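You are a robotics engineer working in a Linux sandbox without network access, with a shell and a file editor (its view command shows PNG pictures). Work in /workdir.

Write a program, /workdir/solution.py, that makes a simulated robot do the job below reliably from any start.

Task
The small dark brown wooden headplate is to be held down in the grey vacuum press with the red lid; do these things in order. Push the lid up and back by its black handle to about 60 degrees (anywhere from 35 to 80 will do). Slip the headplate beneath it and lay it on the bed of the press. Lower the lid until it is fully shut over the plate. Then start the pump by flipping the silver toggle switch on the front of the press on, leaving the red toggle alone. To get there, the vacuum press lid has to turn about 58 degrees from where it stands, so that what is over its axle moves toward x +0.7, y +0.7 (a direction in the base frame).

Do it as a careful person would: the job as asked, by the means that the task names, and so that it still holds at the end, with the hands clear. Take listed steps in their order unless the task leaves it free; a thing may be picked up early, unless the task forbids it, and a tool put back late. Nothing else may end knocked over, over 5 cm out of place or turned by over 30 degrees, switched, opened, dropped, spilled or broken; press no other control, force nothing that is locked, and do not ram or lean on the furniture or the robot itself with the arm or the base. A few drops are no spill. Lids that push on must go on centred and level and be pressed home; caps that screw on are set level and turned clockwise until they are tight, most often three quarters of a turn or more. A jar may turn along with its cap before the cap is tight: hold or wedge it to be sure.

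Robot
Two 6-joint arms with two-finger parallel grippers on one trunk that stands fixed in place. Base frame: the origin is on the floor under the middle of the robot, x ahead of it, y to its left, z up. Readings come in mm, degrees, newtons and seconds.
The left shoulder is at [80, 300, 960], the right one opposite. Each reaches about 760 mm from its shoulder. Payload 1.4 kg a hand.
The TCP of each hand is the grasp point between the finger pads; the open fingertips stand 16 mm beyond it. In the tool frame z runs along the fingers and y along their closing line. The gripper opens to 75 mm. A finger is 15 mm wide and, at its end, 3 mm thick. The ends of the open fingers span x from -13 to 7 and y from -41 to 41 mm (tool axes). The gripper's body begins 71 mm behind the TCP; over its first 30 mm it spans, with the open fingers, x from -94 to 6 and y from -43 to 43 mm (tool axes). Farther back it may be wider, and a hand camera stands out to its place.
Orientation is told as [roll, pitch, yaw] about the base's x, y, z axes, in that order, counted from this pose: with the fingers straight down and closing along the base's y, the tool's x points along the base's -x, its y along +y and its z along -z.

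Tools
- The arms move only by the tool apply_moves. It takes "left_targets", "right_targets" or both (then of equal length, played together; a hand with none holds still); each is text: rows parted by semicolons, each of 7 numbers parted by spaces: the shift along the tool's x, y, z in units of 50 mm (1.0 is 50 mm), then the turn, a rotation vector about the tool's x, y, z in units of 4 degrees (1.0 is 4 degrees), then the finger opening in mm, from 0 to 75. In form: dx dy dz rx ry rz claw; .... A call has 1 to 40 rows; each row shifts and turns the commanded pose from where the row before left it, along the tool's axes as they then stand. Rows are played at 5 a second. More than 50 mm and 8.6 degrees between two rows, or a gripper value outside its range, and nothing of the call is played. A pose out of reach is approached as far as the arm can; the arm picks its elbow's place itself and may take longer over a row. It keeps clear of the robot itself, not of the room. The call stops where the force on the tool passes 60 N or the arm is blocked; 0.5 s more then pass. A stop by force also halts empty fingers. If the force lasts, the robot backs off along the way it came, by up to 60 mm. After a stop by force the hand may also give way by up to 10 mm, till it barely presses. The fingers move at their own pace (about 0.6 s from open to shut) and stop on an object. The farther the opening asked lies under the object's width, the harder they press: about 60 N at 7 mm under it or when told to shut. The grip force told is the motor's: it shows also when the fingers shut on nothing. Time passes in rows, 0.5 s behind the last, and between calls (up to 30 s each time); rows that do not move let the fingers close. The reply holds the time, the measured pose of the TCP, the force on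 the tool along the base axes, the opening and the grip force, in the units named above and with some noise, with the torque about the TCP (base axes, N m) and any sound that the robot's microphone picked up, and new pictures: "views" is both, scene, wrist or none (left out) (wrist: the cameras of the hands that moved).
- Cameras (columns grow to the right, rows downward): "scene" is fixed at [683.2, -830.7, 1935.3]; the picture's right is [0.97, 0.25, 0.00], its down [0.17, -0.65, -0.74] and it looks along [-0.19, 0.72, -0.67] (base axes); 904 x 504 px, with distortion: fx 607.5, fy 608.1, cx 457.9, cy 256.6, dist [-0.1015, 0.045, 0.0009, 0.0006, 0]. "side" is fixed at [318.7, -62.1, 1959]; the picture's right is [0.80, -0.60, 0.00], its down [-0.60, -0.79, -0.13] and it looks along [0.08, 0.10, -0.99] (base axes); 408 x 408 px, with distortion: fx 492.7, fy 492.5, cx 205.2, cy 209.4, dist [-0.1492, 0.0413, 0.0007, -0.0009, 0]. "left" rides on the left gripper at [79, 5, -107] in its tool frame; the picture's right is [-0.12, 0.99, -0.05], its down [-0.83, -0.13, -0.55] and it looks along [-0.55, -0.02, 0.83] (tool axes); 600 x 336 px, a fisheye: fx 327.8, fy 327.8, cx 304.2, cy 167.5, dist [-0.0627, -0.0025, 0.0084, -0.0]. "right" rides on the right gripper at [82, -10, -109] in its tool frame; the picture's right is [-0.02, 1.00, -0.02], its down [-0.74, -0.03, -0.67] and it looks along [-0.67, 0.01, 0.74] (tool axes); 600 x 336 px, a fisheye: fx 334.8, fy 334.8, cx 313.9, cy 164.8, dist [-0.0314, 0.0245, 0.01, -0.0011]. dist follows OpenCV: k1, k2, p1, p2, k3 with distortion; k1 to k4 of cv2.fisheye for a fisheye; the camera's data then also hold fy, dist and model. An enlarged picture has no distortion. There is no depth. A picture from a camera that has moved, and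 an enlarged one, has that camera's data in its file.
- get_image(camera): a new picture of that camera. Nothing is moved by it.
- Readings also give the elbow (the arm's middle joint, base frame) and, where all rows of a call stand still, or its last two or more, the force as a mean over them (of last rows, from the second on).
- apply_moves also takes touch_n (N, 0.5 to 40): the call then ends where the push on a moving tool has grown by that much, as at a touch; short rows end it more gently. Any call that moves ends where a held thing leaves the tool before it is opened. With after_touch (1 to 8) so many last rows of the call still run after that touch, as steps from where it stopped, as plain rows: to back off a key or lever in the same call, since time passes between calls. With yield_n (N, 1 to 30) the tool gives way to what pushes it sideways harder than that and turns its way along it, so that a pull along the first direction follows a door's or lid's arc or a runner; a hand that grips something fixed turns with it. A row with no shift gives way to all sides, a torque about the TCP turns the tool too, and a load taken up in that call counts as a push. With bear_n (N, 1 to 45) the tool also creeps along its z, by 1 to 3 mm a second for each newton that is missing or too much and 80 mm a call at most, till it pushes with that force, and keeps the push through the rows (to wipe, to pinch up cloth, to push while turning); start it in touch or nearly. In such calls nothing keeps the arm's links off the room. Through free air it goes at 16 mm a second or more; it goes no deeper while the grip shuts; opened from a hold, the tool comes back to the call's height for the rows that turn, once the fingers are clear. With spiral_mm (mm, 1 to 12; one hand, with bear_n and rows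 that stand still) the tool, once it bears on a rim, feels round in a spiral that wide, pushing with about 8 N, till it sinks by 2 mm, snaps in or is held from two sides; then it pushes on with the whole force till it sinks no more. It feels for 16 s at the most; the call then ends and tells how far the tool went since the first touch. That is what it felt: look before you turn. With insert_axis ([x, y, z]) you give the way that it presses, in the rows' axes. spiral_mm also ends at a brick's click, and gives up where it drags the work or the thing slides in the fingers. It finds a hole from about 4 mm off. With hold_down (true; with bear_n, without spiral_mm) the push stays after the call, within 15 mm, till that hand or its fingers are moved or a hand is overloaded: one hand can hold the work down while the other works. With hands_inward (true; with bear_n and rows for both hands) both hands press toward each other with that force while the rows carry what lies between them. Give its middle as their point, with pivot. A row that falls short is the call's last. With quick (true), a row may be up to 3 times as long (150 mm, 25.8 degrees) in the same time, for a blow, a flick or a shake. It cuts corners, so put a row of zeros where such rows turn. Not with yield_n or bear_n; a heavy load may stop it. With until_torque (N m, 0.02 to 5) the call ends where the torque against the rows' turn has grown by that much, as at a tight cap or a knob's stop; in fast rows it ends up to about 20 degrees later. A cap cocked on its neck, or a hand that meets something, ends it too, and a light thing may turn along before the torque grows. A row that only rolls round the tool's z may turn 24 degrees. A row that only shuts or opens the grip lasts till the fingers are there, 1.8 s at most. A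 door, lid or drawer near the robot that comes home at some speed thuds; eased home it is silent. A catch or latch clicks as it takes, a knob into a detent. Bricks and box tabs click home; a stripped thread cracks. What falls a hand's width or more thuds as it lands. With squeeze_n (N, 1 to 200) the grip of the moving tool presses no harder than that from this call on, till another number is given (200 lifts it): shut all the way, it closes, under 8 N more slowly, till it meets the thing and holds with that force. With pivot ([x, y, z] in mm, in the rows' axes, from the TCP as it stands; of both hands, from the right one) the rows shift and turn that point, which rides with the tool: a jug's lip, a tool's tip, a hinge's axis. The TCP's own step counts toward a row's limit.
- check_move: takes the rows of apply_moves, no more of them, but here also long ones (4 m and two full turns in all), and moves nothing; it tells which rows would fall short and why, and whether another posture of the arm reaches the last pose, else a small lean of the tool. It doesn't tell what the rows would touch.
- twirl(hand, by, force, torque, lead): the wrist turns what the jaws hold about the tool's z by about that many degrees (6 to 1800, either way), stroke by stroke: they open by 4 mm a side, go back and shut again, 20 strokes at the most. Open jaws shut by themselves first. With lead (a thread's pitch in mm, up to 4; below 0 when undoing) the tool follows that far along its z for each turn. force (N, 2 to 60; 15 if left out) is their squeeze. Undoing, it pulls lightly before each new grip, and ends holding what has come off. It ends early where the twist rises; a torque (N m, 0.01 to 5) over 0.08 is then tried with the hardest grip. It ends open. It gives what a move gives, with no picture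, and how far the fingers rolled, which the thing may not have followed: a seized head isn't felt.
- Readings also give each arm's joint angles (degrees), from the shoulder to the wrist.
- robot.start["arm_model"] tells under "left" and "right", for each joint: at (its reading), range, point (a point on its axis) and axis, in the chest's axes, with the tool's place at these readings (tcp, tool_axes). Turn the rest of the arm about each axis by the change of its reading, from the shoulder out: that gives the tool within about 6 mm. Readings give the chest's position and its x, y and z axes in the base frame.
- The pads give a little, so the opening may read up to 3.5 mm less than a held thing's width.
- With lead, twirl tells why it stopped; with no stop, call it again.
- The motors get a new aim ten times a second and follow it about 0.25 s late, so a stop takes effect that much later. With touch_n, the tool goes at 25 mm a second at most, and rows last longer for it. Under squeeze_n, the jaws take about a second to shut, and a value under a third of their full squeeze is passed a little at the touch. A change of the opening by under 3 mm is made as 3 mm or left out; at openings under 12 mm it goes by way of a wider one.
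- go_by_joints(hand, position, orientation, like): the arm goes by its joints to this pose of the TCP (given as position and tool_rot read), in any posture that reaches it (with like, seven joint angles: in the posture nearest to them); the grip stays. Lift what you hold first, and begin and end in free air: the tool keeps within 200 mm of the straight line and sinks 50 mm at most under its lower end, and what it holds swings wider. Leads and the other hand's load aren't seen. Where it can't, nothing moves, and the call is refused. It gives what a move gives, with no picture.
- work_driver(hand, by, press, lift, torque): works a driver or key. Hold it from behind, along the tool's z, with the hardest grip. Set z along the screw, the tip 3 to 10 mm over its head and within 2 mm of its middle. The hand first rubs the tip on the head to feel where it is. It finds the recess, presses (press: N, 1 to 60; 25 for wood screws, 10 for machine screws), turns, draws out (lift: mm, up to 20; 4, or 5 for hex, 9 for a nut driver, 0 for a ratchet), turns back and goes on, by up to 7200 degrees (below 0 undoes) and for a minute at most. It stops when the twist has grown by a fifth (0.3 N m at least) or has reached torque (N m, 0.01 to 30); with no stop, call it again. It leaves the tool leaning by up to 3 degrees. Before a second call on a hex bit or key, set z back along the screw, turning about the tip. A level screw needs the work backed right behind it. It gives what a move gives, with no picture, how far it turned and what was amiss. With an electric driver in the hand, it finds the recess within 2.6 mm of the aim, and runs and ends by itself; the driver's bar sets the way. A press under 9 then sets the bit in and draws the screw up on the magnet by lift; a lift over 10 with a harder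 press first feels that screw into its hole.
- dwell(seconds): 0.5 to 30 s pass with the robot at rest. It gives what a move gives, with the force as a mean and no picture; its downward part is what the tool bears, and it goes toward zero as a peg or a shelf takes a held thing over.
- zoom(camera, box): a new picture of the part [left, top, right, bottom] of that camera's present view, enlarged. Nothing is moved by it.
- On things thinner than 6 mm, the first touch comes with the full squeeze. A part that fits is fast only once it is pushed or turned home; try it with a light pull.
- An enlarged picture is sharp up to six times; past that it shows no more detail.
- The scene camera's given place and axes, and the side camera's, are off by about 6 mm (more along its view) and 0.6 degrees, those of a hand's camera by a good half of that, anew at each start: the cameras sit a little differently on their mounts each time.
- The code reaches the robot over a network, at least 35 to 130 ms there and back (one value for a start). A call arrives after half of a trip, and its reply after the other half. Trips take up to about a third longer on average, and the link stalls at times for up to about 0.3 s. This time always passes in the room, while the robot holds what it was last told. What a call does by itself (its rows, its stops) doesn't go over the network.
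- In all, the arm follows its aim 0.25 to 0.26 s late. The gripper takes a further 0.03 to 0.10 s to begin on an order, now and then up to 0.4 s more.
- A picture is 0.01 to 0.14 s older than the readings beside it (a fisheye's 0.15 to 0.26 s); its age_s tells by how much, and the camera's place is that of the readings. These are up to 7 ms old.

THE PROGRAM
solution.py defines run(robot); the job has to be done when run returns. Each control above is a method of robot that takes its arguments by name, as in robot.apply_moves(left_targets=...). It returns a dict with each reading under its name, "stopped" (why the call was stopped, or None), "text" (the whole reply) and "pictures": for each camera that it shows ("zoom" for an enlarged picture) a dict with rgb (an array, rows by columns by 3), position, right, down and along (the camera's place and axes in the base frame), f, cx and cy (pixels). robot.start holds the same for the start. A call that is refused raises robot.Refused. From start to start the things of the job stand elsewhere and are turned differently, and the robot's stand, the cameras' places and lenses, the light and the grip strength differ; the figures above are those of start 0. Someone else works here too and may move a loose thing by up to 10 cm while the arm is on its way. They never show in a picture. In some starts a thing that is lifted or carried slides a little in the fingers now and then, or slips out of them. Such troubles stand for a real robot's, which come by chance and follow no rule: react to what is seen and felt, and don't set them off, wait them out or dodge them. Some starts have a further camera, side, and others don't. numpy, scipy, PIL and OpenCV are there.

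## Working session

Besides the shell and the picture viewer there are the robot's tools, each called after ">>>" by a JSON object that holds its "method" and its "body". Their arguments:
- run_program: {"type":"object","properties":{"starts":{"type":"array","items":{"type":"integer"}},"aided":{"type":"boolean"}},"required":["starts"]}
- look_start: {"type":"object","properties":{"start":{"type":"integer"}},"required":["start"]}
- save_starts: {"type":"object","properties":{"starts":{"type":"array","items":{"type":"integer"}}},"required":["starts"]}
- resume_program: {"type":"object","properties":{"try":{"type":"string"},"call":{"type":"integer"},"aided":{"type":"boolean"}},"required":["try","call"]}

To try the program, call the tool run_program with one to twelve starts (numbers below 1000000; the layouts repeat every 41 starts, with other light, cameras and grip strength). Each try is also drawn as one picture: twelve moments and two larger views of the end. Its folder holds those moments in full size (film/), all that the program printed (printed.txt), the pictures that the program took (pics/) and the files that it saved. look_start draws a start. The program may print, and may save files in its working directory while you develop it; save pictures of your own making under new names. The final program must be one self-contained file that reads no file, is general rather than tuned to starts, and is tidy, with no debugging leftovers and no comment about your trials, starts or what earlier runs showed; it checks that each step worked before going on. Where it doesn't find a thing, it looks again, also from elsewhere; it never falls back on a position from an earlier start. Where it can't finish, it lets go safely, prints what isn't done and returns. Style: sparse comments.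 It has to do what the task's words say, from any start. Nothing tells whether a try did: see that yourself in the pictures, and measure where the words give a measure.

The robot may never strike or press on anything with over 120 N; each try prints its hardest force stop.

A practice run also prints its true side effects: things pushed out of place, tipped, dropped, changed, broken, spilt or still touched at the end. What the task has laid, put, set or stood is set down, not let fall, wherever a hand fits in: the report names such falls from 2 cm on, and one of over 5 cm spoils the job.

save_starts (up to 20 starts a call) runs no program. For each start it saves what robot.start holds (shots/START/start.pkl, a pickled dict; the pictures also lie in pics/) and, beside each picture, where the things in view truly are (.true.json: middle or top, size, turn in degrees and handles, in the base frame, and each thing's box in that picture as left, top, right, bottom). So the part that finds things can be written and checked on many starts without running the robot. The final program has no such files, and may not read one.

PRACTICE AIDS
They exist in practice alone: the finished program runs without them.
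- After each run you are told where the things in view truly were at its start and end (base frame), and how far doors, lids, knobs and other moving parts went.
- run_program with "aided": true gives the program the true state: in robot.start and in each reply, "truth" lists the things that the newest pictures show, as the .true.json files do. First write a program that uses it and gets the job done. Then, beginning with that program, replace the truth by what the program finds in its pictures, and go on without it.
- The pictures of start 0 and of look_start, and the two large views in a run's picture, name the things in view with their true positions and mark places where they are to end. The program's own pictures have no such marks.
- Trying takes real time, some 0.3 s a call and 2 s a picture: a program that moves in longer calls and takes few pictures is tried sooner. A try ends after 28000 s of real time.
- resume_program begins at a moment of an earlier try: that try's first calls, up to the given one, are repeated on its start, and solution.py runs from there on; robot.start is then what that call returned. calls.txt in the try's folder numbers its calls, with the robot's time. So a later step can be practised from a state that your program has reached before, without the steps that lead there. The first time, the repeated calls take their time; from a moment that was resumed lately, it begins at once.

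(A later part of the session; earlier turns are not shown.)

View /workdir/runs/042_start209/film.png

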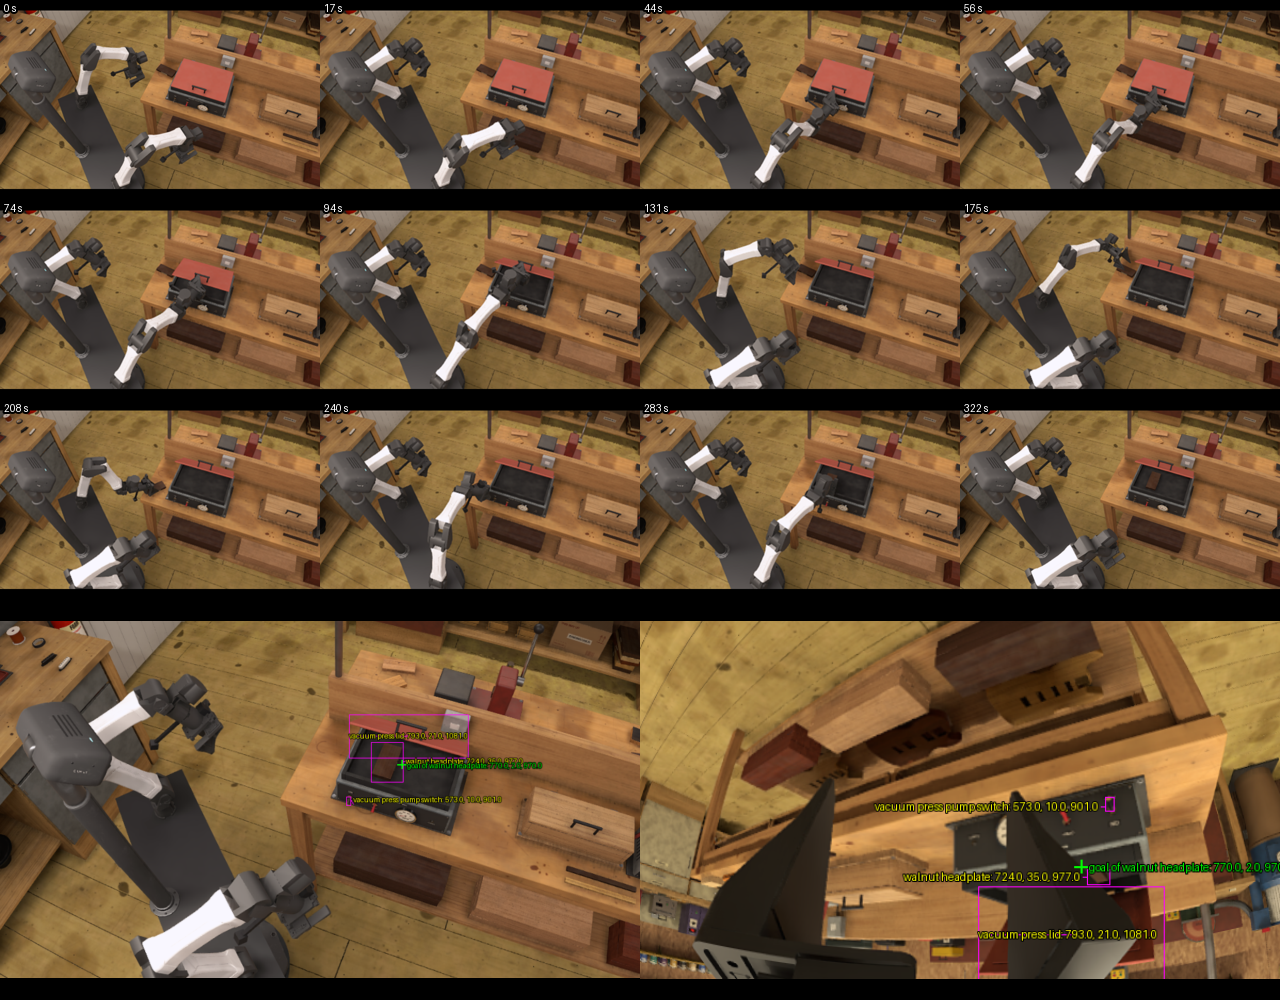

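```bash
cd /workdir && cp solution.py final_b.py && tail -45 runs/042_start209/calls.txt | cut -c1-140; ls src; cat src/h_plan*
```

```text
144 266.5 s apply_moves
145 267.2 s apply_moves
146 269.1 s apply_moves
147 270.5 s apply_moves
148 271.3 s apply_moves
149 272.1 s apply_moves
150 273.1 s dwell
151 273.2 s get_image
152 274.2 s dwell
153 283.4 s apply_moves
154 287.6 s apply_moves
155 288.6 s dwell
156 288.7 s get_image
157 289.7 s dwell
158 290.5 s apply_moves
159 291.3 s apply_moves
160 292.0 s apply_moves
161 292.8 s apply_moves
162 293.5 s apply_moves
163 294.9 s apply_moves
164 295.9 s apply_moves
165 296.8 s apply_moves
166 298.0 s apply_moves
167 298.9 s apply_moves
168 299.0 s zoom
169 299.4 s zoom
170 308.4 s apply_moves
171 311.8 s apply_moves
172 311.9 s zoom
173 313.3 s zoom
174 313.7 s zoom
175 314.5 s zoom
176 314.9 s zoom
177 315.6 s zoom
178 316.0 s zoom
179 316.8 s zoom
180 317.2 s zoom
181 317.9 s zoom
182 318.3 s zoom
183 319.1 s zoom
184 319.5 s zoom
185 320.2 s zoom
186 320.6 s zoom
187 321.4 s zoom
188 321.8 s zoom
a_geom.py
b_kin.py
c_model.py
d_fit.py
e_see.py
f_arm.py
g_cell.py
h_plan.py
i_job.py
x0.py
x1.py
x2.py
x3.py
x4.py
y1.py
y2.py
y3.py
y4.py
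y5.py
z_blind.py
z_dbg.py
z_noside.py
from g_cell import *  # build

TIP_GAP = 5.5
TIP = np.array([0.75, 0.0, 20.0])
AJAR = 15
Stroke = collections.namedtuple("Stroke", "cost arm bite first last")


def handle_poses(setting, bite):
    """Tool poses with the handle's bar at the fingertips: bite mm deep between them or, with no bite, in the
    notch of the nearly shut tips. A setting is the lid's angle, the place along the bar, and pitch, yaw and roll."""
    angle, along, pitch, yaw, roll = np.moveaxis(setting, -1, 0)
    rot = turn(2, yaw) @ turn(1, 90) @ turn(2, roll)
    corner = 6.25 * np.abs(rot[..., 1, 2]) + 4 * (1 - rot[..., 0, 2])
    seat = frame(rot, np.stack([bite - corner, along, 0 * along], -1) - rot @ TIP)
    return frame(turn(1, pitch), carry(lid_frame(angle), BAR)) @ seat


def stand_off(poses, angle, back):
    """Poses a share of the way out from the bar. From an open lid that way also rises, clear of the lid's edge."""
    return shift(0, 0, 45 * max(back - 0.4, 0) * (angle > AJAR)) @ poses @ shift(0, 0, -30 * back)


def handle_gap(bite):
    return TIP_GAP + 1.5 * bite


def rate_handle(cell, arm, settings, bite, opening, free, care):
    """Costs and stages of settings at one angle of the lid; free adds the way to and from the bar."""
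    angle, along, pitch, yaw, roll = settings.T
    gap = handle_gap(bite) if free else 9
    poses = [stand_off(handle_poses(settings, bite), angle[0], back) for back in ((0, 0.4, 1) if free else (0,))]
    posts = carry(lid_frame(angle[0]), [(BAR[0], y, z) for y in (-POST, POST) for z in (44, 52, 60)])
    room = finger_distance(carry(inv(np.array(poses)), posts), gap).min((0, -1)) - 3.6
    slant = np.abs((angle - 45 if opening else 1.8 * angle - 30) - pitch)
    cost = (slant / 28)**2 + (yaw / 40)**2 + (along / 24)**2 + np.maximum(5 - room, 0) / 2
    good = (room > care) & (slant < 66 + 3 * bite - 8 * care) & (yaw * np.sign(roll) < 40)
    space = cell.space(arm, gap, slack=5 * care, lid=angle[0], spare=[HANDLE_BOX])
    return np.where(good, cost, np.inf), [(space, pose, 7 * care) for pose in poses]


def plan_stroke(cell, arm, end, bite, care):
    """The best way for an arm to swing the lid to an angle, or None. Care, up to 1, scales the margins."""
    start, opening = cell.lid, end > cell.lid
    tops = np.column_stack(grid([max(start, end)], range(-24, 25, 8), range(-12, 81, 3), range(-70, 71, 5), (-90, 90)))
    tops = tops[arm.chain.spare(arm.solve(handle_poses(tops, bite))) > 0]
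    if not len(tops):
        return None
    top_costs, top_stages = rate_handle(cell, arm, tops, bite, opening, True, care)
    changes = np.column_stack(grid([-abs(end - start)], [0], range(-70, 21, 5), range(-50, 51, 10), [0]))
    strokes = []
    for _ in range(3):
        top_cost, n = choose(arm, top_costs, top_stages, 1.5 * care)
        if n is None:
            break
        rated = [rate_handle(cell, arm, tops[n] + k * changes, bite, opening, k == 1, care) for k in (1, 0.7, 0.4, 0.2)]
        costs = np.mean([costs for costs, _ in rated], 0) + np.abs(changes[:, 3]) / 50
        cost, m = choose(arm, costs, [stage for _, stages in rated for stage in stages], 1.5 * care)
        if m is not None:
            ends = [tops[n], tops[n] + changes[m]]
            strokes.append(Stroke(top_cost + cost, arm, bite, *(ends[::-1] if opening else ends)))
        top_costs[np.linalg.norm((tops - tops[n])[:, 2:], axis=1) < 25] = np.inf
    return min(strokes, key=lambda stroke: stroke.cost, default=None)


def plan_flipping(cell, arm):
    """Cost, tool pose and point of contact for lifting the pump's lever on the side of the shut fingers."""
    side, yaw, pitch, roll = grid((-1, 1), range(-100, 61, 8), range(-16, 41, 4), range(-30, 31, 6))
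    rot = turn(2, yaw) @ turn(1, 90 + pitch) @ turn(2, 90 * side + roll)
    face, contact = (np.array(v) * np.c_[side**2, side, side**2] for v in ((-0.12, 1, 0.17), (-5, 9, 4)))
    poses = frame(rot, carry(lever_frame(-THROW), LEVER_TIP)) @ frame(at=-contact)
    tilt = np.degrees(np.arccos(unit((rot @ face[..., None])[..., 0]) @ turn(1, -10)[:, 2]))
    give = arm.lead(arm.solve(poses), EZ)[1][:, 2]
    space = cell.space(arm, 0, slack=5, spare=[PUMP_BOX, LITTER_BOX])
    stages = [(space, shift(x, 0, z) @ poses, 10) for x, z in ((0, 0), (0, -8), (-35, -8), (0, 30))]
    cost, n = choose(arm, np.where(tilt < 50, (tilt / 15)**2 + give / 2, np.inf), stages)
    return (cost, None, None) if n is None else (cost, poses[n], contact[n])


def plate_grips():
    """Tool poses in the plate's frame that take it by its long sides, and their costs."""
    end, along, lean = grid((0, 180), (-58, *range(-48, 49, 16)), range(-40, 81, 8))
    rot = turn(1, 180 - lean)
    tips = rot @ FINGER_OUTLINE[5:7].T
    at = np.c_[along - 8 * rot[:, 0, 2], 0 * along, 3.5 - PLATE_HALF[2] - tips[:, 2].min(1)]
    return frame(turn(2, end)) @ frame(rot, at), (along / 32)**2 + 3 * (along < -50) + (lean / 60)**2


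def pokes():
    """Orientations of the tool for a stroke on the bench, and the outline of the shut fingers in each."""
    yaw, pitch, roll = grid(range(-105, 106, 7), (25, 30, 35, 40, 45, 50, 56, 65, 80), range(-135, 136, 15))
    rot = turn(2, yaw) @ turn(1, 90 + pitch) @ turn(2, roll)
    outline = np.linspace(FINGER_OUTLINE[2:7], FINGER_OUTLINE[3:8], 10).reshape(-1, 3)
    return rot, carry(frame(rot), np.vstack([outline, outline * [1, -1, 1]]))


GRIPS, GRIP_COSTS = plate_grips()
POKES, POKE_OUTLINES = pokes()
HOVER, LOW_HOVER = shift(0, 0, 44), shift(0, 0, 16)
Move = collections.namedtuple("Move", "cost arm grip goal shove")


def lowering(cell, arm, poses, load=None, hover=HOVER):
    """Stages for setting the fingers, and a load, down on a floor from above."""
    spare = [LITTER_BOX]
    return [(cell.space(arm, WIDE, None, 1000, spare=spare), poses, 7),
            (cell.space(arm, WIDE, load, spare=spare + [BENCH_BOX] + [BODY_BOX] * (load is not None)), poses, 5),
            (cell.space(arm, WIDE, load, spare=spare), frame(at=hover[:3, 3] / 2) @ poses, 6),
            (cell.space(arm, WIDE, load, spare=spare), hover @ poses, 8)]


def plan_laying(cell, arm, grip):
    """Cost, tool pose and hover for laying the plate, held so, as near the middle of the bed as the arm gets.
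    Where the lid leaves little room, the plate goes in lower and is let go with one end still raised."""
    best = np.inf, None, HOVER
    for extra, hover, tips, lifts in ((0, HOVER, (0, -6, 6), [0]), (4, LOW_HOVER, (0, -6, 6, -12, 12), (0, 7, 14))):
        if best[0] < 2 * extra:
            break
        x, y, yaw, tip, lift = grid(range(-60, 13, 12), range(-90, 91, 18), range(0, 360, 10), tips, lifts)
        plates = frame(turn(2, yaw) @ turn(1, tip), np.c_[x, y, lift])
        reach = np.abs(plates[:, :3, :3]) @ PLATE_HALF
        plates[:, 2, 3] += reach[:, 2]
        poses = plates @ grip
        keep = (np.abs(np.c_[x, y]) + reach[:, :2] <= BED_HALF).all(1) & (poses[:, 0, 2] > -0.1)
        keep &= plates[:, 2, 3] < PLATE_HALF[2] + 15
        costs = extra + np.hypot(x, y) / 20 + (np.hypot(x, y) / 32)**2 + np.abs(tip) / 2 + 1.3 * lift
        cost, n = choose(arm, costs[keep], lowering(cell, arm, poses[keep], inv(grip), hover))
        if cost < best[0]:
            best = cost, poses[keep][n], hover
    return best


def taking_costs(cell, arm, plates, grip_costs):
    """Table of what each grip costs with the plate at each pose."""
    costs = np.full((len(plates), len(GRIPS)), np.inf)
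    tried = np.isfinite(grip_costs)
    poses = (plates[:, None] @ GRIPS[tried]).reshape(-1, 4, 4)
    rated = rate(arm, np.tile(grip_costs[tried], len(plates)), lowering(cell, arm, poses))
    costs[:, tried] = rated.reshape(len(plates), tried.sum())
    return costs


def on_bench(plates, overhang=15):
    """Whether plates lie on the free part of the bench, beside the press."""
    x, y, edge = plates[:, 0, 3], np.abs(plates[:, 1, 3]), BENCH_BOX[1][1]
    deep, broad, _ = (np.abs(plates[:, :3, :3]) @ PLATE_HALF).T
    return (np.abs(x) + deep < 195) & (y + broad < edge + overhang) & (y < edge - 28) & (y - broad > 204)


def bench_spots(plate):
    """Poses on the plate's side of the press at which it could be set down."""
    x, y, yaw = grid(range(-150, 101, 25), range(236, 321, 14), range(-105, 106, 15))
    spots = frame(turn(2, yaw + heading(plate)), np.c_[x, y * np.sign(plate[1, 3]), 0 * x + plate[2, 3]])
    return spots[on_bench(spots)]


def shoves(plate):
    """Straight strokes of a fingertip against the plate's edges or, with no normal, on its top, where they end short
    of the edge even if the plate stays behind. Tells where the plate ends, the point of contact, normal and way."""
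    edge, along, slant, length = grid(range(0, 360, 90), range(-51, 52, 17), range(-36, 37, 12), (25, 45, 80, 120, 160))
    normal, way = turn(2, edge) @ EX, length[:, None] * (turn(2, edge + slant) @ EX)
    depth, breadth, _ = (np.abs(turn(2, edge)) @ PLATE_HALF).T
    contact = along[:, None] * (turn(2, edge) @ EY) - depth[:, None] * normal
    pushes = np.stack([contact, normal, way], 1)[np.abs(along) < breadth - 12]
    x, y, course = grid(range(-45, 46, 15), (-12, 0, 12), range(10, 360, 20))
    contact, way = np.c_[x, y, 0 * x], turn(2, course) @ EX
    way *= np.min(((PLATE_HALF - 11) * np.sign(way) - contact)[:, :2] / way[:, :2], 1, keepdims=True)
    contact, normal, way = np.vstack([pushes, np.stack([contact, 0 * way, way], 1)]).swapaxes(0, 1)
    ends = plate @ frame(at=way)
    keep = on_bench(ends, 35)
    return ends[keep], carry(plate, contact[keep]), normal[keep] @ plate[:3, :3].T, way[keep] @ plate[:3, :3].T


def plan_shoving(cell, arm, contact, normal, way):
    """Cost, first tool pose in the plate's frame, and way of a stroke with the shut fingers. They must be steep to
    grip the top. Where there is little room, a short stroke may do with the tips hooked just over the edge."""
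    rows = np.arange(len(POKES))
    lowest = POKE_OUTLINES[rows, POKE_OUTLINES[..., 2].argmin(1)]
    pitch, touch = np.degrees(np.arcsin(-POKES[:, 2, 2])), lowest
    for extra, need, hook, run_up in ((0, 9, 9, 7), (4, 1, 4, 2)):
        cost = np.clip((56 - pitch) / 1.5, 0, 12) + 4
        if not normal.any():
            hook = run_up = 0
        elif extra and np.linalg.norm(way) > 46:
            break
        else:
            ahead = np.where(POKE_OUTLINES[..., 2] < lowest[:, 2:] + hook, POKE_OUTLINES @ normal, -np.inf)
            touch = POKE_OUTLINES[rows, ahead.argmax(1)]
            cost = ((touch - lowest) @ normal / hook)**2 / 3 + np.abs(pitch - 55) / 30
        lead_in, height = run_up * unit(way), BENCH_Z + 2 * PLATE_HALF[2] - hook
        poses = frame(POKES, np.c_[(contact - touch - lead_in)[:, :2], height - lowest[:, 2]])
        space = cell.space(arm, 0, slack=need, spare=[LITTER_BOX])
        places = [28 * EZ, 0 * EZ, way / 2, way + 2 * lead_in, way + 44 * EZ]
        least, n = choose(arm, cost, [(space, frame(at=at) @ poses, need) for at in places], 0.8)
        if n is not None:
            return least + extra, inv(cell.plate) @ poses[n], way + lead_in
    return np.inf, None, way


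def plan_plate(cell):
    """The next move: onto the bed (no goal), or first to a place on the bench from where that can be done."""
    laying, taking, moves = {}, {}, []
    for arm in cell.arms:
        laying[arm] = np.tile([plan_laying(cell, arm, grip)[0] for grip in GRIPS[:len(GRIPS) // 2]], 2)
    least = min((GRIP_COSTS + costs).min() for costs in laying.values())
    if np.isinf(least):
        return None
    for arm in cell.arms:
        laying[arm] -= least
        taking[arm] = taking_costs(cell, arm, cell.plate[None], GRIP_COSTS)[0]
        total = taking[arm] + laying[arm]
        moves.append(Move(total.min(), arm, GRIPS[total.argmin()], None, None))

    def onward(spots):
        costs = [taking_costs(cell, arm, spots, GRIP_COSTS + laying[arm]).min(1) for arm in cell.arms]
        return np.min(costs, 0) + np.linalg.norm(spots[:, :3, 3] - cell.plate[:3, 3], axis=1) / 150

    if min(move.cost for move in moves) > 7:
        spots = bench_spots(cell.plate)
        later = onward(spots)
        spots, later = spots[np.argsort(later)[:60]], np.sort(later)[:60]
        for arm in cell.arms:
            total = taking_costs(cell, arm, spots, taking[arm]) + later[:, None]
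            spot, grip = np.unravel_index(total.argmin(), total.shape)
            moves.append(Move(total.min() + 6, arm, GRIPS[grip], spots[spot], None))
    if min(move.cost for move in moves) > 14:
        ends, contacts, normals, ways = shoves(cell.plate)
        gain = cell.plate[0, 3] - ends[:, 0, 3]
        taken = np.min([taking_costs(cell, arm, ends, GRIP_COSTS).min(1) for arm in cell.arms], 0)
        later = np.min([onward(ends), taken + 9, np.where(gain > 3, 14 + 18 * np.exp(-gain / 40), np.inf)], 0)
        askew = np.abs(np.cross([3 * normals, (contacts - cell.plate[:3, 3]) / 15], unit(ways))[..., 2])
        later += askew.sum(0) + np.maximum(np.abs(ends[:, 1, 3]) - 290, 0) / 4
        for n, arm in itertools.product(np.argsort(later), cell.arms):
            if later[n] + 12 < min(move.cost for move in moves):
                cost, pose, way = plan_shoving(cell, arm, contacts[n], normals[n], ways[n])
                moves.append(Move(cost + later[n] + 11, arm, pose, ends[n], way))
    best = min(moves, key=lambda move: move.cost)
    return best if np.isfinite(best.cost) else None
```

```bash
cd /workdir && cat src/g_cell*; cat src/z_dbg*; cat mk lg
```

```text
from f_arm import *  # build

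REST = np.array([0.0, -30.0, 105.0, 75.0, 0.0, 0.0])


class Cell:
    """What is known of the press, the plate and the arms, and the means to look and to get about."""

    def __init__(self, robot):
        self.robot, self.survey = robot, Survey()
        self.arms = [Arm(robot, hand, self.survey) for hand in HANDS]
        pictures = robot.start["pictures"]
        self.cameras = {name: View(pictures[name]) for name in ("side", "scene") if name in pictures}
        self.lid, self.lid_doubt = 0.0, 3.0
        self.plate, self.missed_at = None, np.zeros(3)
        self.viewpoints = []

    def mask_arms(self, view, arms):
        for arm in arms:
            centres, radii = arm.balls()
            for centre, radius in zip(carry(inv(view.pose) @ self.survey.press(), centres), radii):
                view.hide(centre[None], radius[None] + 8)
        return view

    def enlarge(self, camera, whole, seen, radius):
        """An enlarged picture of a ball around a point, given in the frame of the camera's whole view."""
        half = np.minimum(whole.focal[0] * radius / np.linalg.norm(seen), whole.size / 2)
        centre = np.clip(whole.pixels(seen), half, whole.size - half)
        box = [int(x) for x in np.r_[centre - half, centre + half]]
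        return View(self.robot.zoom(camera=camera, box=box)["pictures"]["zoom"])

    def fixed_view(self, camera, point=(0, 0, 0), radius=300):
        """An enlarged picture, and the press's pose in it as a function of the survey's state."""
        whole, survey = self.cameras[camera], self.survey
        view = self.enlarge(camera, whole, carry(inv(whole.pose) @ survey.press(), point), radius)
        self.mask_arms(view, self.arms)
        return view, lambda state: inv(view.pose @ from_step(survey.error(camera, state))) @ survey.press(state)

    def hand_view(self, arm):
        arm.pause()
        view = View(self.robot.get_image(camera=arm.hand)["pictures"][arm.hand])
        self.survey.loosen(arm.hand, 0.1 + min(Space.length([arm.joints(), arm.sighted_at]) / 300, 1))
        as_read, arm.sighted_at = arm.as_read(), arm.joints()
        self.mask_hand(arm, view)

        def press_pose(state):
            return inv(arm.chain.tool(arm.joints(as_read, state)) @ arm.lens(state)) @ self.survey.press(state)

        return view, press_pose

    def mask_hand(self, arm, view):
        """Checks how the camera sits by the outline of the open fingers, and masks the gripper."""
        body = np.array([(x, y, -72) for x in (-90, 0) for y in range(-60, 61, 30)])
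        view.hide(carry(inv(arm.lens()), body), np.full(len(body), 11.0))
        fingers = finger_solids(arm.read("finger_gap"))
        if arm.gap == WIDE and arm.sightings < 4:
            modes = self.survey.modes(lambda state: inv(arm.lens(state)))
            fit = Fit(view, fingers, [], lambda p: {"hand": inv(arm.lens(self.survey.state + modes @ p))}, 6)
            if fit.share > 0.55:
                self.survey.learn(modes, fit)
        for finger in fingers:
            corners = finger.corners
            dense = np.linspace(corners, np.roll(corners, -1, 0), 6, axis=1).reshape(-1, 3)
            outline = view.pixels(carry(inv(arm.lens()), dense[6:-6])).round().astype(np.int32)
            cv2.fillPoly(view.hidden, [outline], 255)
            cv2.polylines(view.hidden, [outline], True, 255, 13)

    def look(self, source, *where):
        """Takes a picture with an arm or a fixed camera, and lays the press over it."""
        view, pose = self.hand_view(source) if source in self.arms else self.fixed_view(source, *where)
        modes, fits = self.survey.modes(pose), []
        for wide, lid, doubt in ((1, self.lid, self.lid_doubt), (1, 0, 1), (1, 45, 10), (3, self.lid, 3)):

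            def place(p):
                press = pose(self.survey.state + wide * modes @ p[:6])
                return {"press": press, "lid": press @ lid_frame(lid + doubt * p[6])}

            fit = Fit(view, PRESS_SOLIDS + LID_SOLIDS, BACKDROP, place, 7)
            fits.append((fit.score - 6 * bool(fits), fit, wide, lid, doubt))
            if fit.share > 0.75:
                break
        _, fit, wide, lid, doubt = max(fits, key=lambda found: found[0])
        if fit.share > 0.55 and fit.found.sum() > 30:
            self.survey.cov += (wide**2 - 1) * modes @ modes.T
            self.survey.learn(wide * modes, fit)
            count, share = fit.support(LID_SOLIDS)
            if count > 20 and share > 0.5:
                self.lid, self.lid_doubt = lid + doubt * fit.p[6], max(doubt * np.sqrt(fit.spread[6, 6]), 0.4)
            if source in self.arms:
                source.sightings += 1
        return view, pose

    def trace_plate(self, sight, pose, doubt):
        """Fits the plate, expected at a pose, in a picture that was looked at."""
        view, press_pose = sight
        modes = self.survey.modes(press_pose)

        def place(p):
            press = press_pose(self.survey.state + modes @ p[:6])
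            return {**self.parts(press), "plate": press @ pose @ from_step(p[6:] * doubt)}

        fit = Fit(view, BEDDED_PLATE_SOLIDS if on_bed(pose) else PLATE_SOLIDS, FIXTURES, place, 12)
        return fit, modes, pose @ from_step(fit.p[6:] * doubt)

    def parts(self, press):
        return {"press": press, "lid": press @ lid_frame(self.lid)}

    def spot_plate(self, sight):
        """Seeks the plate on the bench and on the bed in one picture. Tells whether it was seen."""
        view, press_pose = sight
        poses = self.parts(press_pose(self.survey.state))
        spots = plate_spots(view, poses, False) + plate_spots(view, poses, True)
        doubt, best = np.array([10, 10, 0, 0, 0, 9]), (0.55, None)
        for spot in spots + ([] if self.plate is None else [self.plate]):
            fit, modes, pose = self.trace_plate(sight, spot, doubt)
            sharp = (np.sqrt(np.diag(fit.spread)[6:]) * doubt).max() < 5 and fit.found.sum() >= 15
            if sharp and plate_stands_out(view, fit.place(fit.p), on_bed(pose)):
                merit = (fit.share - 0.5) * np.sqrt(fit.found.sum())
                best = max(best, (merit, (fit, modes, pose)), key=lambda found: found[0])
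        if best[1]:
            fit, modes, self.plate = best[1]
            self.survey.learn(modes, fit)
        return bool(best[1])

    def space(self, arm, gap=WIDE, load=None, slack=0.0, lid=None, spare=()):
        """The room as an arm has to mind it, but for the spared boxes."""
        site = self.survey.press()
        fixed = [box for box in ROOM_BOXES + RIM_BOXES + [PUMP_BOX, LITTER_BOX] if box not in spare]
        moving = [box for box in (LID_BOX, DIAPHRAGM_BOX, HANDLE_BOX) if box not in spare]
        boxes = [(site, fixed), (site @ lid_frame(self.lid if lid is None else lid), moving)]
        return Space(arm, hand_balls(arm.lens(), gap, load, slack), boxes)

    def way(self, arm, goal, allowed=None):
        """A clear path for an arm to joint angles, or None."""
        space = self.space(arm, max(arm.gap, arm.read("finger_gap")), arm.load)
        centres, radii = self.other(arm).balls()
        space.other = carry(self.survey.press(), centres), radii
        if self.plate is not None and arm.load is None:
            space.boxes.append((self.survey.press() @ self.plate, [(-PLATE_HALF, PLATE_HALF)]))
        for margin in (28, 18, 11) if arm.sightings > 1 else (45, 32, 22):
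            path = space.route(arm.joints(), goal, margin, allowed)
            if path is not None:
                return path[1:]
        return None

    def other(self, arm):
        return self.arms[1 - self.arms.index(arm)]

    def travel(self, arm, goal):
        path = self.way(arm, goal)
        if path is None:
            raise Setback(f"no clear way for the {arm.hand} arm")
        arm.follow(path)

    def rest(self, arm):
        if np.abs(arm.joints() - REST).max() > 8:
            self.travel(arm, REST)

    def go(self, arm, pose, gap):
        """Takes a hand to a pose and an opening, the other arm resting."""
        self.rest(self.other(arm))
        if gap < arm.gap:
            arm.grip(gap)
        self.travel(arm, arm.solve(pose))
        if gap > arm.gap:
            arm.grip(gap)

    def look_at(self, arm, point, ranges=(220, 290, 360), heights=(25, 40, 55), bearings=range(-110, 111, 20)):
        """Looks at a point with a hand's camera, from a place that was not used before."""
        far, height, around, roll = grid(ranges, heights, bearings, range(0, 360, 30))
        rot = turn(2, around) @ turn(1, 90 + height)
        eyes = point - far[:, None] * rot[..., 2]
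        cameras = frame(rot @ turn(2, roll) @ turn(0, -9), eyes)
        poses = cameras @ inv(arm.lens())
        origin = frame(at=-np.asarray(point, float))
        free = cast(FIXTURES, {"press": origin, "lid": origin @ lid_frame(self.lid)}, -rot[..., 2])[0] > far
        cost = np.where(free, np.linalg.norm(arm.solve(poses) - arm.joints(), axis=1) / 80, np.inf)
        for eye in self.viewpoints[-3:]:
            cost += np.maximum(180 - np.linalg.norm(eyes - eye, axis=1), 0) / 50
        _, n = choose(arm, cost, [(self.space(arm), poses, 30 if arm.sightings > 1 else 50)])
        if n is None:
            raise Setback(f"the {arm.hand} hand has no place to look from")
        self.viewpoints.append(eyes[n])
        self.go(arm, poses[n], WIDE)
        return self.look(arm)

    def calibrate(self, arm):
        for _ in range(5):
            if arm.sightings > 1:
                return
            self.look_at(arm, (-140, 60, 30))
        raise Setback(f"the {arm.hand} camera doesn't find the press")


def grid(*axes):
    return [a.ravel() for a in np.meshgrid(*[np.array(axis, float) for axis in axes], indexing="ij")]


def rate(arm, cost, stages, only_best=False, least=1.5):
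    """Costs of candidates. Each stage is a space, a pose for every candidate and the clearance that
    it needs. Being near a limit or an obstacle adds to the cost; what can't be done costs infinity."""
    joints, spare = np.zeros((len(stages), len(cost), 6)), np.full(len(cost), 12.0)
    alive = np.flatnonzero(np.isfinite(cost))
    for q, (space, poses, _) in zip(joints, stages):
        q[alive] = arm.solve(poses[alive])
        alive = alive[arm.chain.spare(q[alive]) > least]
        spare[alive] = np.minimum(spare[alive], arm.spare(q[alive]))
        alive = alive[(spare[alive] > least) & space.regular(q[alive])]
    cost, total = cost + (12 - spare) / 5, np.full(len(cost), np.inf)
    alive = alive[np.argsort(cost[alive])]
    for first in range(0, len(alive), 150):
        batch = alive[first:first + 150]
        if only_best and cost[batch[0]] >= total.min():
            break
        room = np.full(len(batch), 14.0)
        for q, (space, _, need) in zip(joints, stages):
            keep = room >= 0
            room[keep] = np.minimum(room[keep], space.clearance(q[batch[keep]]) - need)
        total[batch] = np.where(room >= 0, cost[batch] + (14 - room) / 4, np.inf)
    return total


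def choose(arm, cost, stages, least=1.5):
    """Cost and index of the best candidate; the index is None if there is none."""
    total = rate(arm, cost, stages, True, least)
    return (total.min(), total.argmin()) if np.isfinite(total).any() else (np.inf, None)
import pickle,time,traceback,sys
np.set_printoptions(precision=1,suppress=True,linewidth=200)
_F=open('dbg.txt','w');_S={'n':0,'calls':0,'clock':0,'T':{},'P':None,'job':None,'pics':[]}
def _log(*a): print('%3d %5.1f'%(_S['calls'],_S['clock']),*a,file=_F,flush=True)
def _truth():
    T=_S['T']
    if not T: return ''
    o=''
    if 'vacuum press lid' in T: o+=' [lid %.1f'%T['vacuum press lid']['now']
    if 'vacuum press pump switch' in T: o+=' sw %.0f'%T['vacuum press pump switch']['now']
    if 'walnut headplate' in T and _S['P'] is not None:
        p=T['walnut headplate'];L=inv(_S['P'])@frame(turn(2,p['yaw']),p['centre']);o+=' pl %s %.0f'%(L[:3,3],heading(L))
    return o+']'
class _Robot:
    def __init__(s,r):
        s.r=r;s.start=r.start;s.Refused=r.Refused
        if 'truth' in r.start:
            T=_S['T']={t['name']:t for t in r.start['truth']}
            L=T['vacuum press lid'];a=unit(L['axis']);R=np.array([[a[1],a[0],0],[-a[0],a[1],0],[0,0,1]]);_S['P']=frame(R,np.array(L['pivot'])-R@HINGE)
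    def __getattr__(s,name):
        def call(**k):
            r=getattr(s.r,name)(**k);_S['calls']+=1;_S['clock']=r.get('clock',_S['clock'])
            _S['T'].update({t['name']:t for t in r.get('truth',[])})
            ex=[l for l in r['text'].split('\n') if l and not l.startswith(('left_','right_','chest','clock','left joints','right joints'))]
            if ex and name in('apply_moves','dwell'): _log('   TEXT',ex)
            if name=='apply_moves':
                h='left' if 'left_targets' in k else 'right'
                if np.linalg.norm(r[h+'_ft_force'])>28: _log('   FORCE',r[h+'_ft_force'])
            return r
        return call
_fit=Fit.__init__
def _fit2(s,view,traced,others,place,count,*a,**k):
    _fit(s,view,traced,others,place,count,*a,**k);kind=traced[0].part
    who=sys._getframe(1).f_code.co_name
    if who=='search_press' or (kind=='plate' and sys._getframe(2).f_code.co_name=='spot_plate' and s.share<.4): return
    if not hasattr(view,'dbg'):
        _S['n']+=1;view.n=_S['n'];view.dbg=(255*(view.rgb[...,::-1]/255.)**.7).astype(np.uint8).copy()
    _log('   fit',view.n,kind,'%.2f'%s.share,int(s.found.sum()),'|p| %.1f'%np.linalg.norm(s.p))
    if s.outline is not None:
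        for p,f in zip(view.pixels(s.outline.placed(place(s.p))),s.found): cv2.circle(view.dbg,tuple((p*16).astype(int)),14,((0,255,0) if kind=='press' else (255,255,0)) if f else (255,0,255),-1,cv2.LINE_AA,4)
    cv2.imwrite('f%03d.jpg'%view.n,view.dbg)
Fit.__init__=_fit2
def _wrap(cls,name,before=None,after=None):
    f=getattr(cls,name,None)
    if f is None: return
    def g(s,*a,**k):
        if before: before(s,*a,**k)
        try: r=f(s,*a,**k)
        except Setback as e:
            if name=='settle' or name=='play': _log('  !!',e,to_step(inv(a[0])@s.here()) if name=='settle' else '')
            raise
        if after: after(s,r,*a,**k)
        return r
    setattr(cls,name,g)
_wrap(Arm,'settle',after=lambda s,r,p,*a,**k:_log('  settle',p[:3,3],'miss',to_step(inv(p)@s.here())))
_wrap(Arm,'push',after=lambda s,r,q,f,*a:_log('    push',f,'at',s.here()[:3,3],'off',(s.here()-inv(s.survey.press())@s.chain.tool(q))[:3,3],'F',np.array(s.read('ft_force'))@s.survey.press()[:3,:3],s.read('finger_gap'),_truth()))
_L=open('lag.txt','w')
def _b3(s,*a): _S['q0']=s.chain.solve(s.as_read());_S['a0']=s.chain.solve(s.aim)
def _a3(s,r,aims): print(_S['calls'],s.hand,sys._getframe(3).f_code.co_name,int(s.load is not None),*np.r_[s.chain.solve(s.as_read()),s.lag(),s.chain.solve(s.as_read())-_S['q0'],np.diff(np.vstack([_S['a0'],aims])[-4:],axis=0).sum(0)].round(2),file=_L,flush=True)
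_wrap(Arm,'play',_b3,_a3)
_wrap(Arm,'withdraw',after=lambda s,r:_log('  out',s.here()[:3,3],_truth()))
_wrap(Arm,'line',after=lambda s,r,p,*a:a and _log('  line',p[:3,3],'miss',to_step(inv(p)@s.here()),_truth()))
_wrap(Arm,'grip',after=lambda s,r,*a,**k:_log('  grip',a,r))
_wrap(Cell,'travel',after=lambda s,r,arm,*a,**k:_log('  travel',arm.hand,arm.here()[:3,3],arm.joints().round(),_truth()))
_wrap(Job,'carry_to',after=lambda s,r,arm,p:_log('  carry',arm.hand,arm.here()[:3,3],'to',p[:3,3],arm.joints().round(),_truth()))
def _b(s,src,*a,**k): _S['was']=src.here() if src in s.arms else None
_wrap(Cell,'look',_b,lambda s,r,src,*a,**k:_log('  look',getattr(src,'hand',src),'lid %.1f/%.1f'%(s.lid,s.lid_doubt),'' if _S['was'] is None else ('jump',(src.here()-_S['was'])[:3,3],s.survey.error((src.hand,'joints'))),_truth()))
for _n in('spot_plate','check_plate'): _wrap(Job,_n,after=lambda s,r,*a,**k:_log('  plate',r,None if s.plate is None else (s.plate[:3,3],round(heading(s.plate),1).item()),_truth()))
def _b2(s,arm,*a): _S['was']=arm.load
_wrap(Job,'check_load',_b2,lambda s,r,arm,*a:_log('  load',to_step(inv(_S['was'])@arm.load),(arm.here()@arm.load)[:3,3],_truth()))
_wrap(Job,'best_stroke',after=lambda s,r,*a,**k:_log(' stroke',*(r and (r.arm.hand,r.first,r.last,round(float(r.cost),1)) or [None])))
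for _n in('raise_hands','open_lid','load_plate','shut_lid','start_pump','leave','back_off'): _wrap(Job,_n,lambda s,*a,_n=_n:_log(_n.upper(),'cpu %.0f'%time.process_time(),_truth()))
def _dump(s,*a):
    import copy
    j={k:v for k,v in s.__dict__.items() if k not in('robot','arms','cameras','survey')}
    pickle.dump((j,s.survey.__dict__,[{k:(v if k!='reading' else {a:b for a,b in v.items() if a not in('pictures','truth')}) for k,v in a.__dict__.items() if k not in('robot','survey','chain')} for a in s.arms]),open('s%03d.pkl'%_S['calls'],'wb'))
for _n in('back_off','load_plate'): _wrap(Job,_n,_dump)
_pp=plan_plate
def plan_plate(c,*a):
    m=_pp(c,*a);_log(' plan',m and (round(float(m.cost),1),m.arm.hand,m.grip[:3,3],m.grip[:3,2],None if m.goal is None else (m.goal[:3,3],round(heading(m.goal))),m[4:]));return m
_rg=read_gauge
def read_gauge(*a):
    r=_rg(*a);_log('  gauge',r,_truth());return r
_run=run
def run(robot):
    try: _run(_Robot(robot))
    except Exception: traceback.print_exc(file=_F);_F.flush();raise
    _log('END cpu %.0f'%time.process_time())
python build.py a_geom b_kin c_model d_fit e_see f_arm g_cell h_plan i_job $1
#!/bin/bash
# usage: lg run start [from] [count]
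grep -v "   fit \|TEXT \['stops so far[^']*'\]" runs/$1_start$2/dbg.txt | sed -e "s/array//g; s/the commanded pose is now the measured one//; s/  */ /g; s/\[ /[/g; s/ \]/]/g" | awk -v a=${3:-0} '$1>=a' | cut -c1-${W:-170} | head -${4:-200}
```

```bash
cd /workdir && sed -i "s/for _n in('back_off','load_plate'): _wrap(Job,_n,_dump)/for _n in('back_off','load_plate','best_stroke'): _wrap(Job,_n,_dump)/" src/z_dbg.py && ./mk z_dbg && cat src/f_arm.py src/b_kin.py
```

```text
from e_see import *  # build

STIFFNESS = np.array([80, 80, 80, 10, 10, 10]) * 1000 * np.radians(1)**2
DROOP, FLEX = np.array([0, 0.45, 0.45, 0, 0, 0]), np.array([0, 0.0065, 0, 0, -0.002, 0])
FRICTION = np.array([0.2, 0.62, 0.38, 0.35, 0.35, 0.35])  # degrees that a joint's aim must lead before it moves
LEAST_BEND = 8.0
ROW_UNITS = np.array([50, 50, 50, 4, 4, 4])
DOWN = np.diag([-1.0, 1.0, -1.0])


class Setback(Exception):
    """A step went wrong in a way that a new attempt may mend."""


def distance(a, b):
    """Difference of two poses in mm, a degree counting as one."""
    return np.linalg.norm(to_step(inv(a) @ b))


class Arm:
    """Moves one arm. Joint angles are the true ones, and poses are in the press frame."""

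    def __init__(self, robot, hand, survey):
        self.robot, self.hand, self.survey = robot, hand, survey
        self.reading = robot.start
        self.chain = Chain(robot.start["arm_model"][hand], np.array(robot.start["chest position"]))
        self.aim = self.as_read()
        self.home = self.chain.solve(self.aim)
        self.mount = inv(self.aim) @ View(robot.start["pictures"][hand]).pose
        self.trim, self.strain = np.zeros((2, 6))
        self.gap, self.load, self.way_out = WIDE, None, None
        self.sightings, self.sighted_at = 0, self.home

    def read(self, name):
        return self.reading[f"{self.hand}_{name}"]

    def as_read(self):
        rot = Rotation.from_euler("xyz", self.read("tool_rot"), degrees=True).as_matrix()
        return frame(rot @ DOWN, self.read("position"))

    def offsets(self, read, state=None):
        """How far the joints are from their readings. Each has an error of its own; a shift of the whole arm
        cancels these at the first pose, but fades where it would take much turning, as with a straight elbow."""
        own = self.survey.error((self.hand, "joints"), state) + DROOP
        home, true = self.chain.tool([self.home, self.home + own])[:, :3, 3]
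        stand = np.r_[home - true - 2 * EX, 0, -own[1] - 0.8 * own[2], -own[0]]
        stand += self.survey.error((self.hand, "stand"), state)
        tool = self.chain.tool(np.maximum(read, [-360, -360, 2 - self.chain.crook, -360, -360, -360]))
        nudged = frame(at=home) @ from_step(stand / 1e4) @ frame(at=-home) @ tool
        moved = 1e4 * (self.chain.solve(nudged) - self.chain.solve(tool))
        return own + FLEX * (read - self.home) + moved / np.maximum(np.abs(moved).max(-1, keepdims=True) / 7.7, 1)

    def joints(self, as_read=None, state=None):
        read = self.chain.solve(self.as_read() if as_read is None else as_read)
        return read + self.offsets(read, state)

    def to_reading(self, q, rounds=6):
        read = q - self.offsets(q)
        for _ in range(rounds):
            read += 0.7 * (q - self.offsets(read) - read)
        return read

    def spare(self, q):
        return np.minimum(self.chain.spare(q), self.chain.spare(self.to_reading(q, 1)))

    def lens(self, state=None):
        return self.mount @ from_step(self.survey.error((self.hand, "lens"), state))

    def here(self):
        return inv(self.survey.press()) @ self.chain.tool(self.joints())

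    def solve(self, poses):
        return self.chain.solve(self.survey.press() @ poses)

    def balls(self):
        centres, radii = arm_balls(self.chain, self.joints(), hand_balls(self.lens(), WIDE, self.load))
        return carry(inv(self.survey.press()), centres), radii

    def lag(self):
        """How far each joint trails its aim."""
        return self.chain.solve(self.aim) - self.chain.solve(self.as_read())

    def strains(self, start, aims, gain=1.0):
        """How much of each joint's friction is taken up, as its aim goes from a pose through these."""
        steps = gain * np.diff([self.chain.solve(start), *aims], axis=0)
        sums = itertools.accumulate([self.strain, *steps], lambda a, b: np.clip(a + b, -FRICTION, FRICTION))
        return np.array(list(sums)[1:])

    def play(self, aims):
        """Aims at one set of joint readings after the other."""
        aims = np.clip(self.chain.bent(aims, 2), self.chain.low + 0.5, self.chain.high - 0.5)
        self.strain, marks = self.strains(self.aim, aims)[-1], [self.aim]
        for pose in self.chain.tool(aims):
            step = to_step(inv(marks[-1]) @ pose)
            parts = int(max(np.linalg.norm(step[:3]) / 40, np.linalg.norm(step[3:]) / 8)) + 1
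            marks += [between(marks[-1], pose, (k + 1) / parts) for k in range(parts)]
        rows = [np.r_[to_step(inv(a) @ b) / ROW_UNITS, self.gap] for a, b in zip(marks, marks[1:])]
        for first in range(0, len(rows), 40):
            cut = self.send(rows[first:first + 40])
            self.aim = self.as_read() if cut else marks[:first + 41][-1]
            if not cut:
                continue
            short, emptied = "out of reach" in cut, "left the tool" in cut
            if emptied and self.load is not None:
                raise Setback("the headplate slipped")
            if not (short or emptied):
                raise Setback(f"the {self.hand} arm was {cut}")
            row = min(first + int(re.search(r"\d+|$", cut).group() or 1), len(rows))
            if row + short <= len(rows):
                self.play(self.chain.solve(np.array(marks[row + short:])))
            return

    def send(self, rows, **options):
        """Plays rows, and tells what cut the call short, if anything."""
        text = ";".join(" ".join(f"{x:.5f}" for x in row) for row in rows)
        self.reading = self.robot.apply_moves(**{f"{self.hand}_targets": text}, **options)
        return self.reading["stopped"] or re.search("out of reach.*|$", self.reading["text"]).group()

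    def grip(self, gap, **options):
        self.gap = gap
        if self.send([(0, 0, 0, 0, 0, 0, gap)] * 2, **options):
            self.aim = self.as_read()
        return self.read("finger_gap")

    def pause(self, seconds=0.5):
        self.reading = self.robot.dwell(seconds=seconds)

    def holds_plate(self):
        if self.load is not None:
            self.pause()
            if self.read("finger_gap") < 2 * PLATE_HALF[1] - 8:
                self.load = None
        return self.load is not None

    def follow(self, path):
        """Plays a path that begins where the arm stands, aiming ahead of the friction. Other lead fades on the way."""
        gone = np.cumsum(np.linalg.norm(np.diff(path, axis=0, prepend=path[:1]) * LEVERS, axis=1))
        reads = self.chain.bent(self.to_reading(path), LEAST_BEND)
        trims = np.clip(1.3 - gone / 300, 0, 1)[:, None] * (self.lag() - self.strain)
        trims += self.strains(self.as_read(), reads, 3)
        self.trim = trims[-1]
        self.play(reads + trims)

    def line(self, pose, step=12.0):
        here = self.here()
        parts = int(distance(here, pose) / step) + 1
        self.follow(self.solve(np.array([between(here, pose, (k + 1) / parts) for k in range(parts)])))

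    def settle(self, pose, tolerance=1.8):
        """Goes straight to a pose in free air, and takes out what friction leaves of the way, more gently after
        each overshoot."""
        self.line(pose)
        (added, miss), share = np.zeros((2, 6)), 1.0
        for attempt in range(10):
            last, miss = miss, to_step(inv(self.here()) @ pose)
            if last @ miss < -0.4 * last @ last:
                share *= 0.55
            added += share * miss
            if np.linalg.norm(miss) < tolerance + 0.25 * attempt or np.linalg.norm(added) > 30:
                break
            q, goal = self.joints(), self.solve(pose)
            near = goal + (q - goal)[2] * FOLD
            if distance(*self.chain.tool([near, goal])) < 0.7 * tolerance:
                goal = near
            self.follow(np.array([q + share * (goal - q)]))
        if distance(self.here(), pose) > tolerance + 4:
            self.line(self.here() @ from_step(share * miss - added))
            raise Setback(f"the {self.hand} hand is held up")

    def lead(self, q, force):
        """How far the soft joints must be aimed ahead to push with a force, and the give in mm."""
        points = self.chain.tool(q[..., None, :] + 0.01 * np.eye(7, 6))[..., :3, 3]
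        slope = (points[..., :6, :] - points[..., 6:, :]) @ self.survey.press()[:3, :3] / 0.01
        ahead = slope @ force / STIFFNESS
        return ahead, (ahead[..., None] * slope).sum(-2)

    def push(self, q, force, pace=12.0):
        start, aim = self.chain.solve(self.aim), self.to_reading(q) + self.trim + self.lead(q, force)[0]
        self.play(np.linspace(start, aim, int(Space.length([start, aim]) / pace) + 2)[1:])

    def drive(self, poses, contact, stride, most, bearing=np.zeros(3), easing=0.0, finish=0.0):
        """Moves a load along poses, with the push that makes the point of contact keep up; easing is the push
        (N/mm) that the load is expected to lose. The tool also bears across its way, and with finish it creeps
        up to the end and presses home. Tells the share of the way that was done."""
        points = carry(poses, contact)
        ways, bearing = unit(np.gradient(points, axis=0)), np.broadcast_to(bearing, points.shape)
        marks = np.r_[0, np.cumsum(np.linalg.norm(np.diff(points, axis=0), axis=1))]
        force, step, seat, before = 0.0, 3.0, 0.0, None
        for _ in range(120):
            point = carry(self.here(), contact)
            n = np.linalg.norm(points - point, axis=1).argmin()
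            done, sunk = marks[n] + (point - points[n]) @ ways[n], (point - points[n]) @ unit(bearing[n])
            left, lurch = marks[-1] - done, 1.0
            if left < 12 and self.chain.spare(self.chain.solve(self.as_read())) < 1.2:
                break
            astray = max(sunk - min(seat + 9, 13), np.linalg.norm(np.cross(point - points[n], ways[n])) - 20)
            if astray > (10 if self.read("finger_gap") > self.gap + 3 else 0):
                raise Setback(f"the {self.hand} hand slipped off")
            if left < (4 if finish else 1.5) or force > (finish if finish and left < 9 else most):
                break
            if before is not None and done < before + min(0.4 * step, 1.2):
                force, step = force + 0.6 + 0.1 * abs(force), step / 2
            elif before is not None:
                give = max(self.lead(self.joints(), ways[n])[1] @ ways[n], 1.0)
                force += np.clip(0.9 * (before + step - done) / give, -3, 3)
                step, lurch = min(2 * (done - before), stride), max((done - before) / step, 1)
            step, before = max(min(step, (0.3 if finish else 0.7) * left) / lurch, 2), done
            goal, force, seat = np.abs(marks - done - step).argmin(), force - easing * step, (seat + sunk) / 2
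            pose = frame(at=seat * unit(bearing[goal])) @ poses[goal]
            if finish:
                self.trim = self.trim * (1 - step / 150)
            self.push(self.solve(pose), force * ways[goal] + bearing[goal], 1 + 0.4 * step)
        if finish and left < 9:
            self.push(self.solve(poses[-1]), finish * ways[-1] + bearing[-1], 1.5)
        return done / marks[-1]

    def relax(self, lift=0.0):
        """Takes the aim back to where the arm is, so that nothing springs when the grip opens. A lift (N) takes up
        the joints' friction, which would let the hand dip as it draws back."""
        self.push(self.joints(), lift * EZ)

    def withdraw(self):
        """Leaves a place of contact by way_out, a shift in the tool frame."""
        pose = self.here() @ frame(at=self.way_out)
        try:
            self.line(pose)
        except Setback:
            self.way_out = (inv(self.here()) @ pose)[:3, 3]
            raise
        self.way_out = None

    def let_go(self, lift=0.0):
        """Eases off, frees whatever is between the fingers, and withdraws."""
        self.relax(lift)
        if self.load is None and self.read("finger_gap") > self.gap + 2:
            self.grip(min(self.read("finger_gap") * 1.2 + 6, WIDE))
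        self.withdraw()
from a_geom import *  # build

FOLD = np.array([0, -0.49, 1, -0.51, 0, 0])


class Chain:
    """Kinematics of one arm. Joints: swing, three pitches, wrist lean, wrist roll."""

    def __init__(self, model, chest):
        points = np.array(model["point"], float)[[0, 1, 3, 4, 5, 6]] + chest
        axes = np.array(model["axis"], float)[[0, 1, 3, 4, 5, 6]]
        tool = frame(np.array(model["tool_axes"]).T, np.array(model["tcp"]) + chest)
        self.sign = np.array([axes[0, 2], 1, 1, 1, axes[0, 2], axes[0, 2]]).round()
        q = self.from_reading(model["at"])
        ends = [self.from_reading(end) for end in np.array(model["range"]).T]
        self.low, self.high = np.minimum(*ends), np.maximum(*ends)
        self.base = np.r_[points[0, :2], points[1, 2]]
        wrist = points[4] + axes[4] * (axes[4] @ (points[5] - points[4]))
        self.out = np.linalg.norm(points[1] - self.base)
        self.upper, self.fore = np.linalg.norm(np.diff(points[1:4], axis=0), axis=1)
        self.neck = np.linalg.norm(wrist - points[3])
        fore = turn(2, -q[0]) @ (points[3] - points[2])
        self.crook = np.degrees(np.arctan2(fore[0], fore[2])) - q[1] - q[2]
        self.hand = -carry(inv(tool), wrist)

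    def from_reading(self, angles):
        return (np.array(angles, float)[[0, 1, 3, 4, 5, 6]] - [0, 0, 0, 0, 90, 0]) * self.sign

    def links(self, q):
        """Frames of upper arm, forearm, wrist housing, wrist and tool."""
        q = np.asarray(q, float)
        swing = turn(2, q[..., 0])
        pitch = np.cumsum(q[..., 1:4], -1)
        upper = swing @ turn(1, pitch[..., 0])
        fore = swing @ turn(1, pitch[..., 1] + self.crook)
        neck = swing @ turn(1, pitch[..., 2])
        tool = neck @ turn(0, q[..., 4]) @ turn(2, q[..., 5])
        shoulder = self.base + self.out * swing[..., 0]
        elbow = shoulder + self.upper * upper[..., 2]
        knuckle = elbow + self.fore * fore[..., 2]
        wrist = knuckle + self.neck * neck[..., 2]
        return (frame(upper, shoulder), frame(fore, elbow), frame(neck, knuckle),
                frame(tool, wrist + tool @ self.hand))

    def tool(self, q):
        return self.links(q)[-1]

    def solve(self, tool):
        """Joint angles for tool poses. For those out of reach the elbow comes out straight."""
        rot = tool[..., :3, :3]
        wrist = tool[..., :3, 3] - rot @ self.hand - self.base
        swing = np.degrees(np.arctan2(wrist[..., 1], wrist[..., 0]))
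        m = turn(2, -swing) @ rot
        lean = np.arcsin(np.clip(-m[..., 1, 2], -1, 1))
        pitch = (np.arctan2(m[..., 0, 2], m[..., 2, 2]) + 0.7) % (2 * np.pi) - 0.7
        roll = np.arctan2(m[..., 1, 0], m[..., 1, 1])
        r = np.hypot(wrist[..., 0], wrist[..., 1]) - self.out - self.neck * np.sin(pitch)
        z = wrist[..., 2] - self.neck * np.cos(pitch)
        cos = (r * r + z * z - self.upper**2 - self.fore**2) / (2 * self.upper * self.fore)
        bend = np.arccos(np.clip(cos, -1, 1))
        lift = np.arctan2(r, z) - np.arctan2(self.fore * np.sin(bend), self.upper + self.fore * np.cos(bend))
        q = np.degrees(np.stack([np.radians(swing), lift, bend, pitch - lift - bend, lean, roll], -1))
        return q + np.array([0, 0, -1, 1, 0, 0]) * self.crook

    def bent(self, q, least):
        """The posture drawn in, straight toward the shoulder, till the elbow has this much bend."""
        return q + np.maximum(least - self.crook - q[..., 2:3], 0) * FOLD

    def spare(self, q):
        """Degrees left to the nearest joint limit, or a like measure for the straight elbow."""
        bend = np.maximum(q[..., 2] + self.crook, 0)
        return np.minimum(np.minimum(q - self.low, self.high - q).min(-1), bend**2 / 66)
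```

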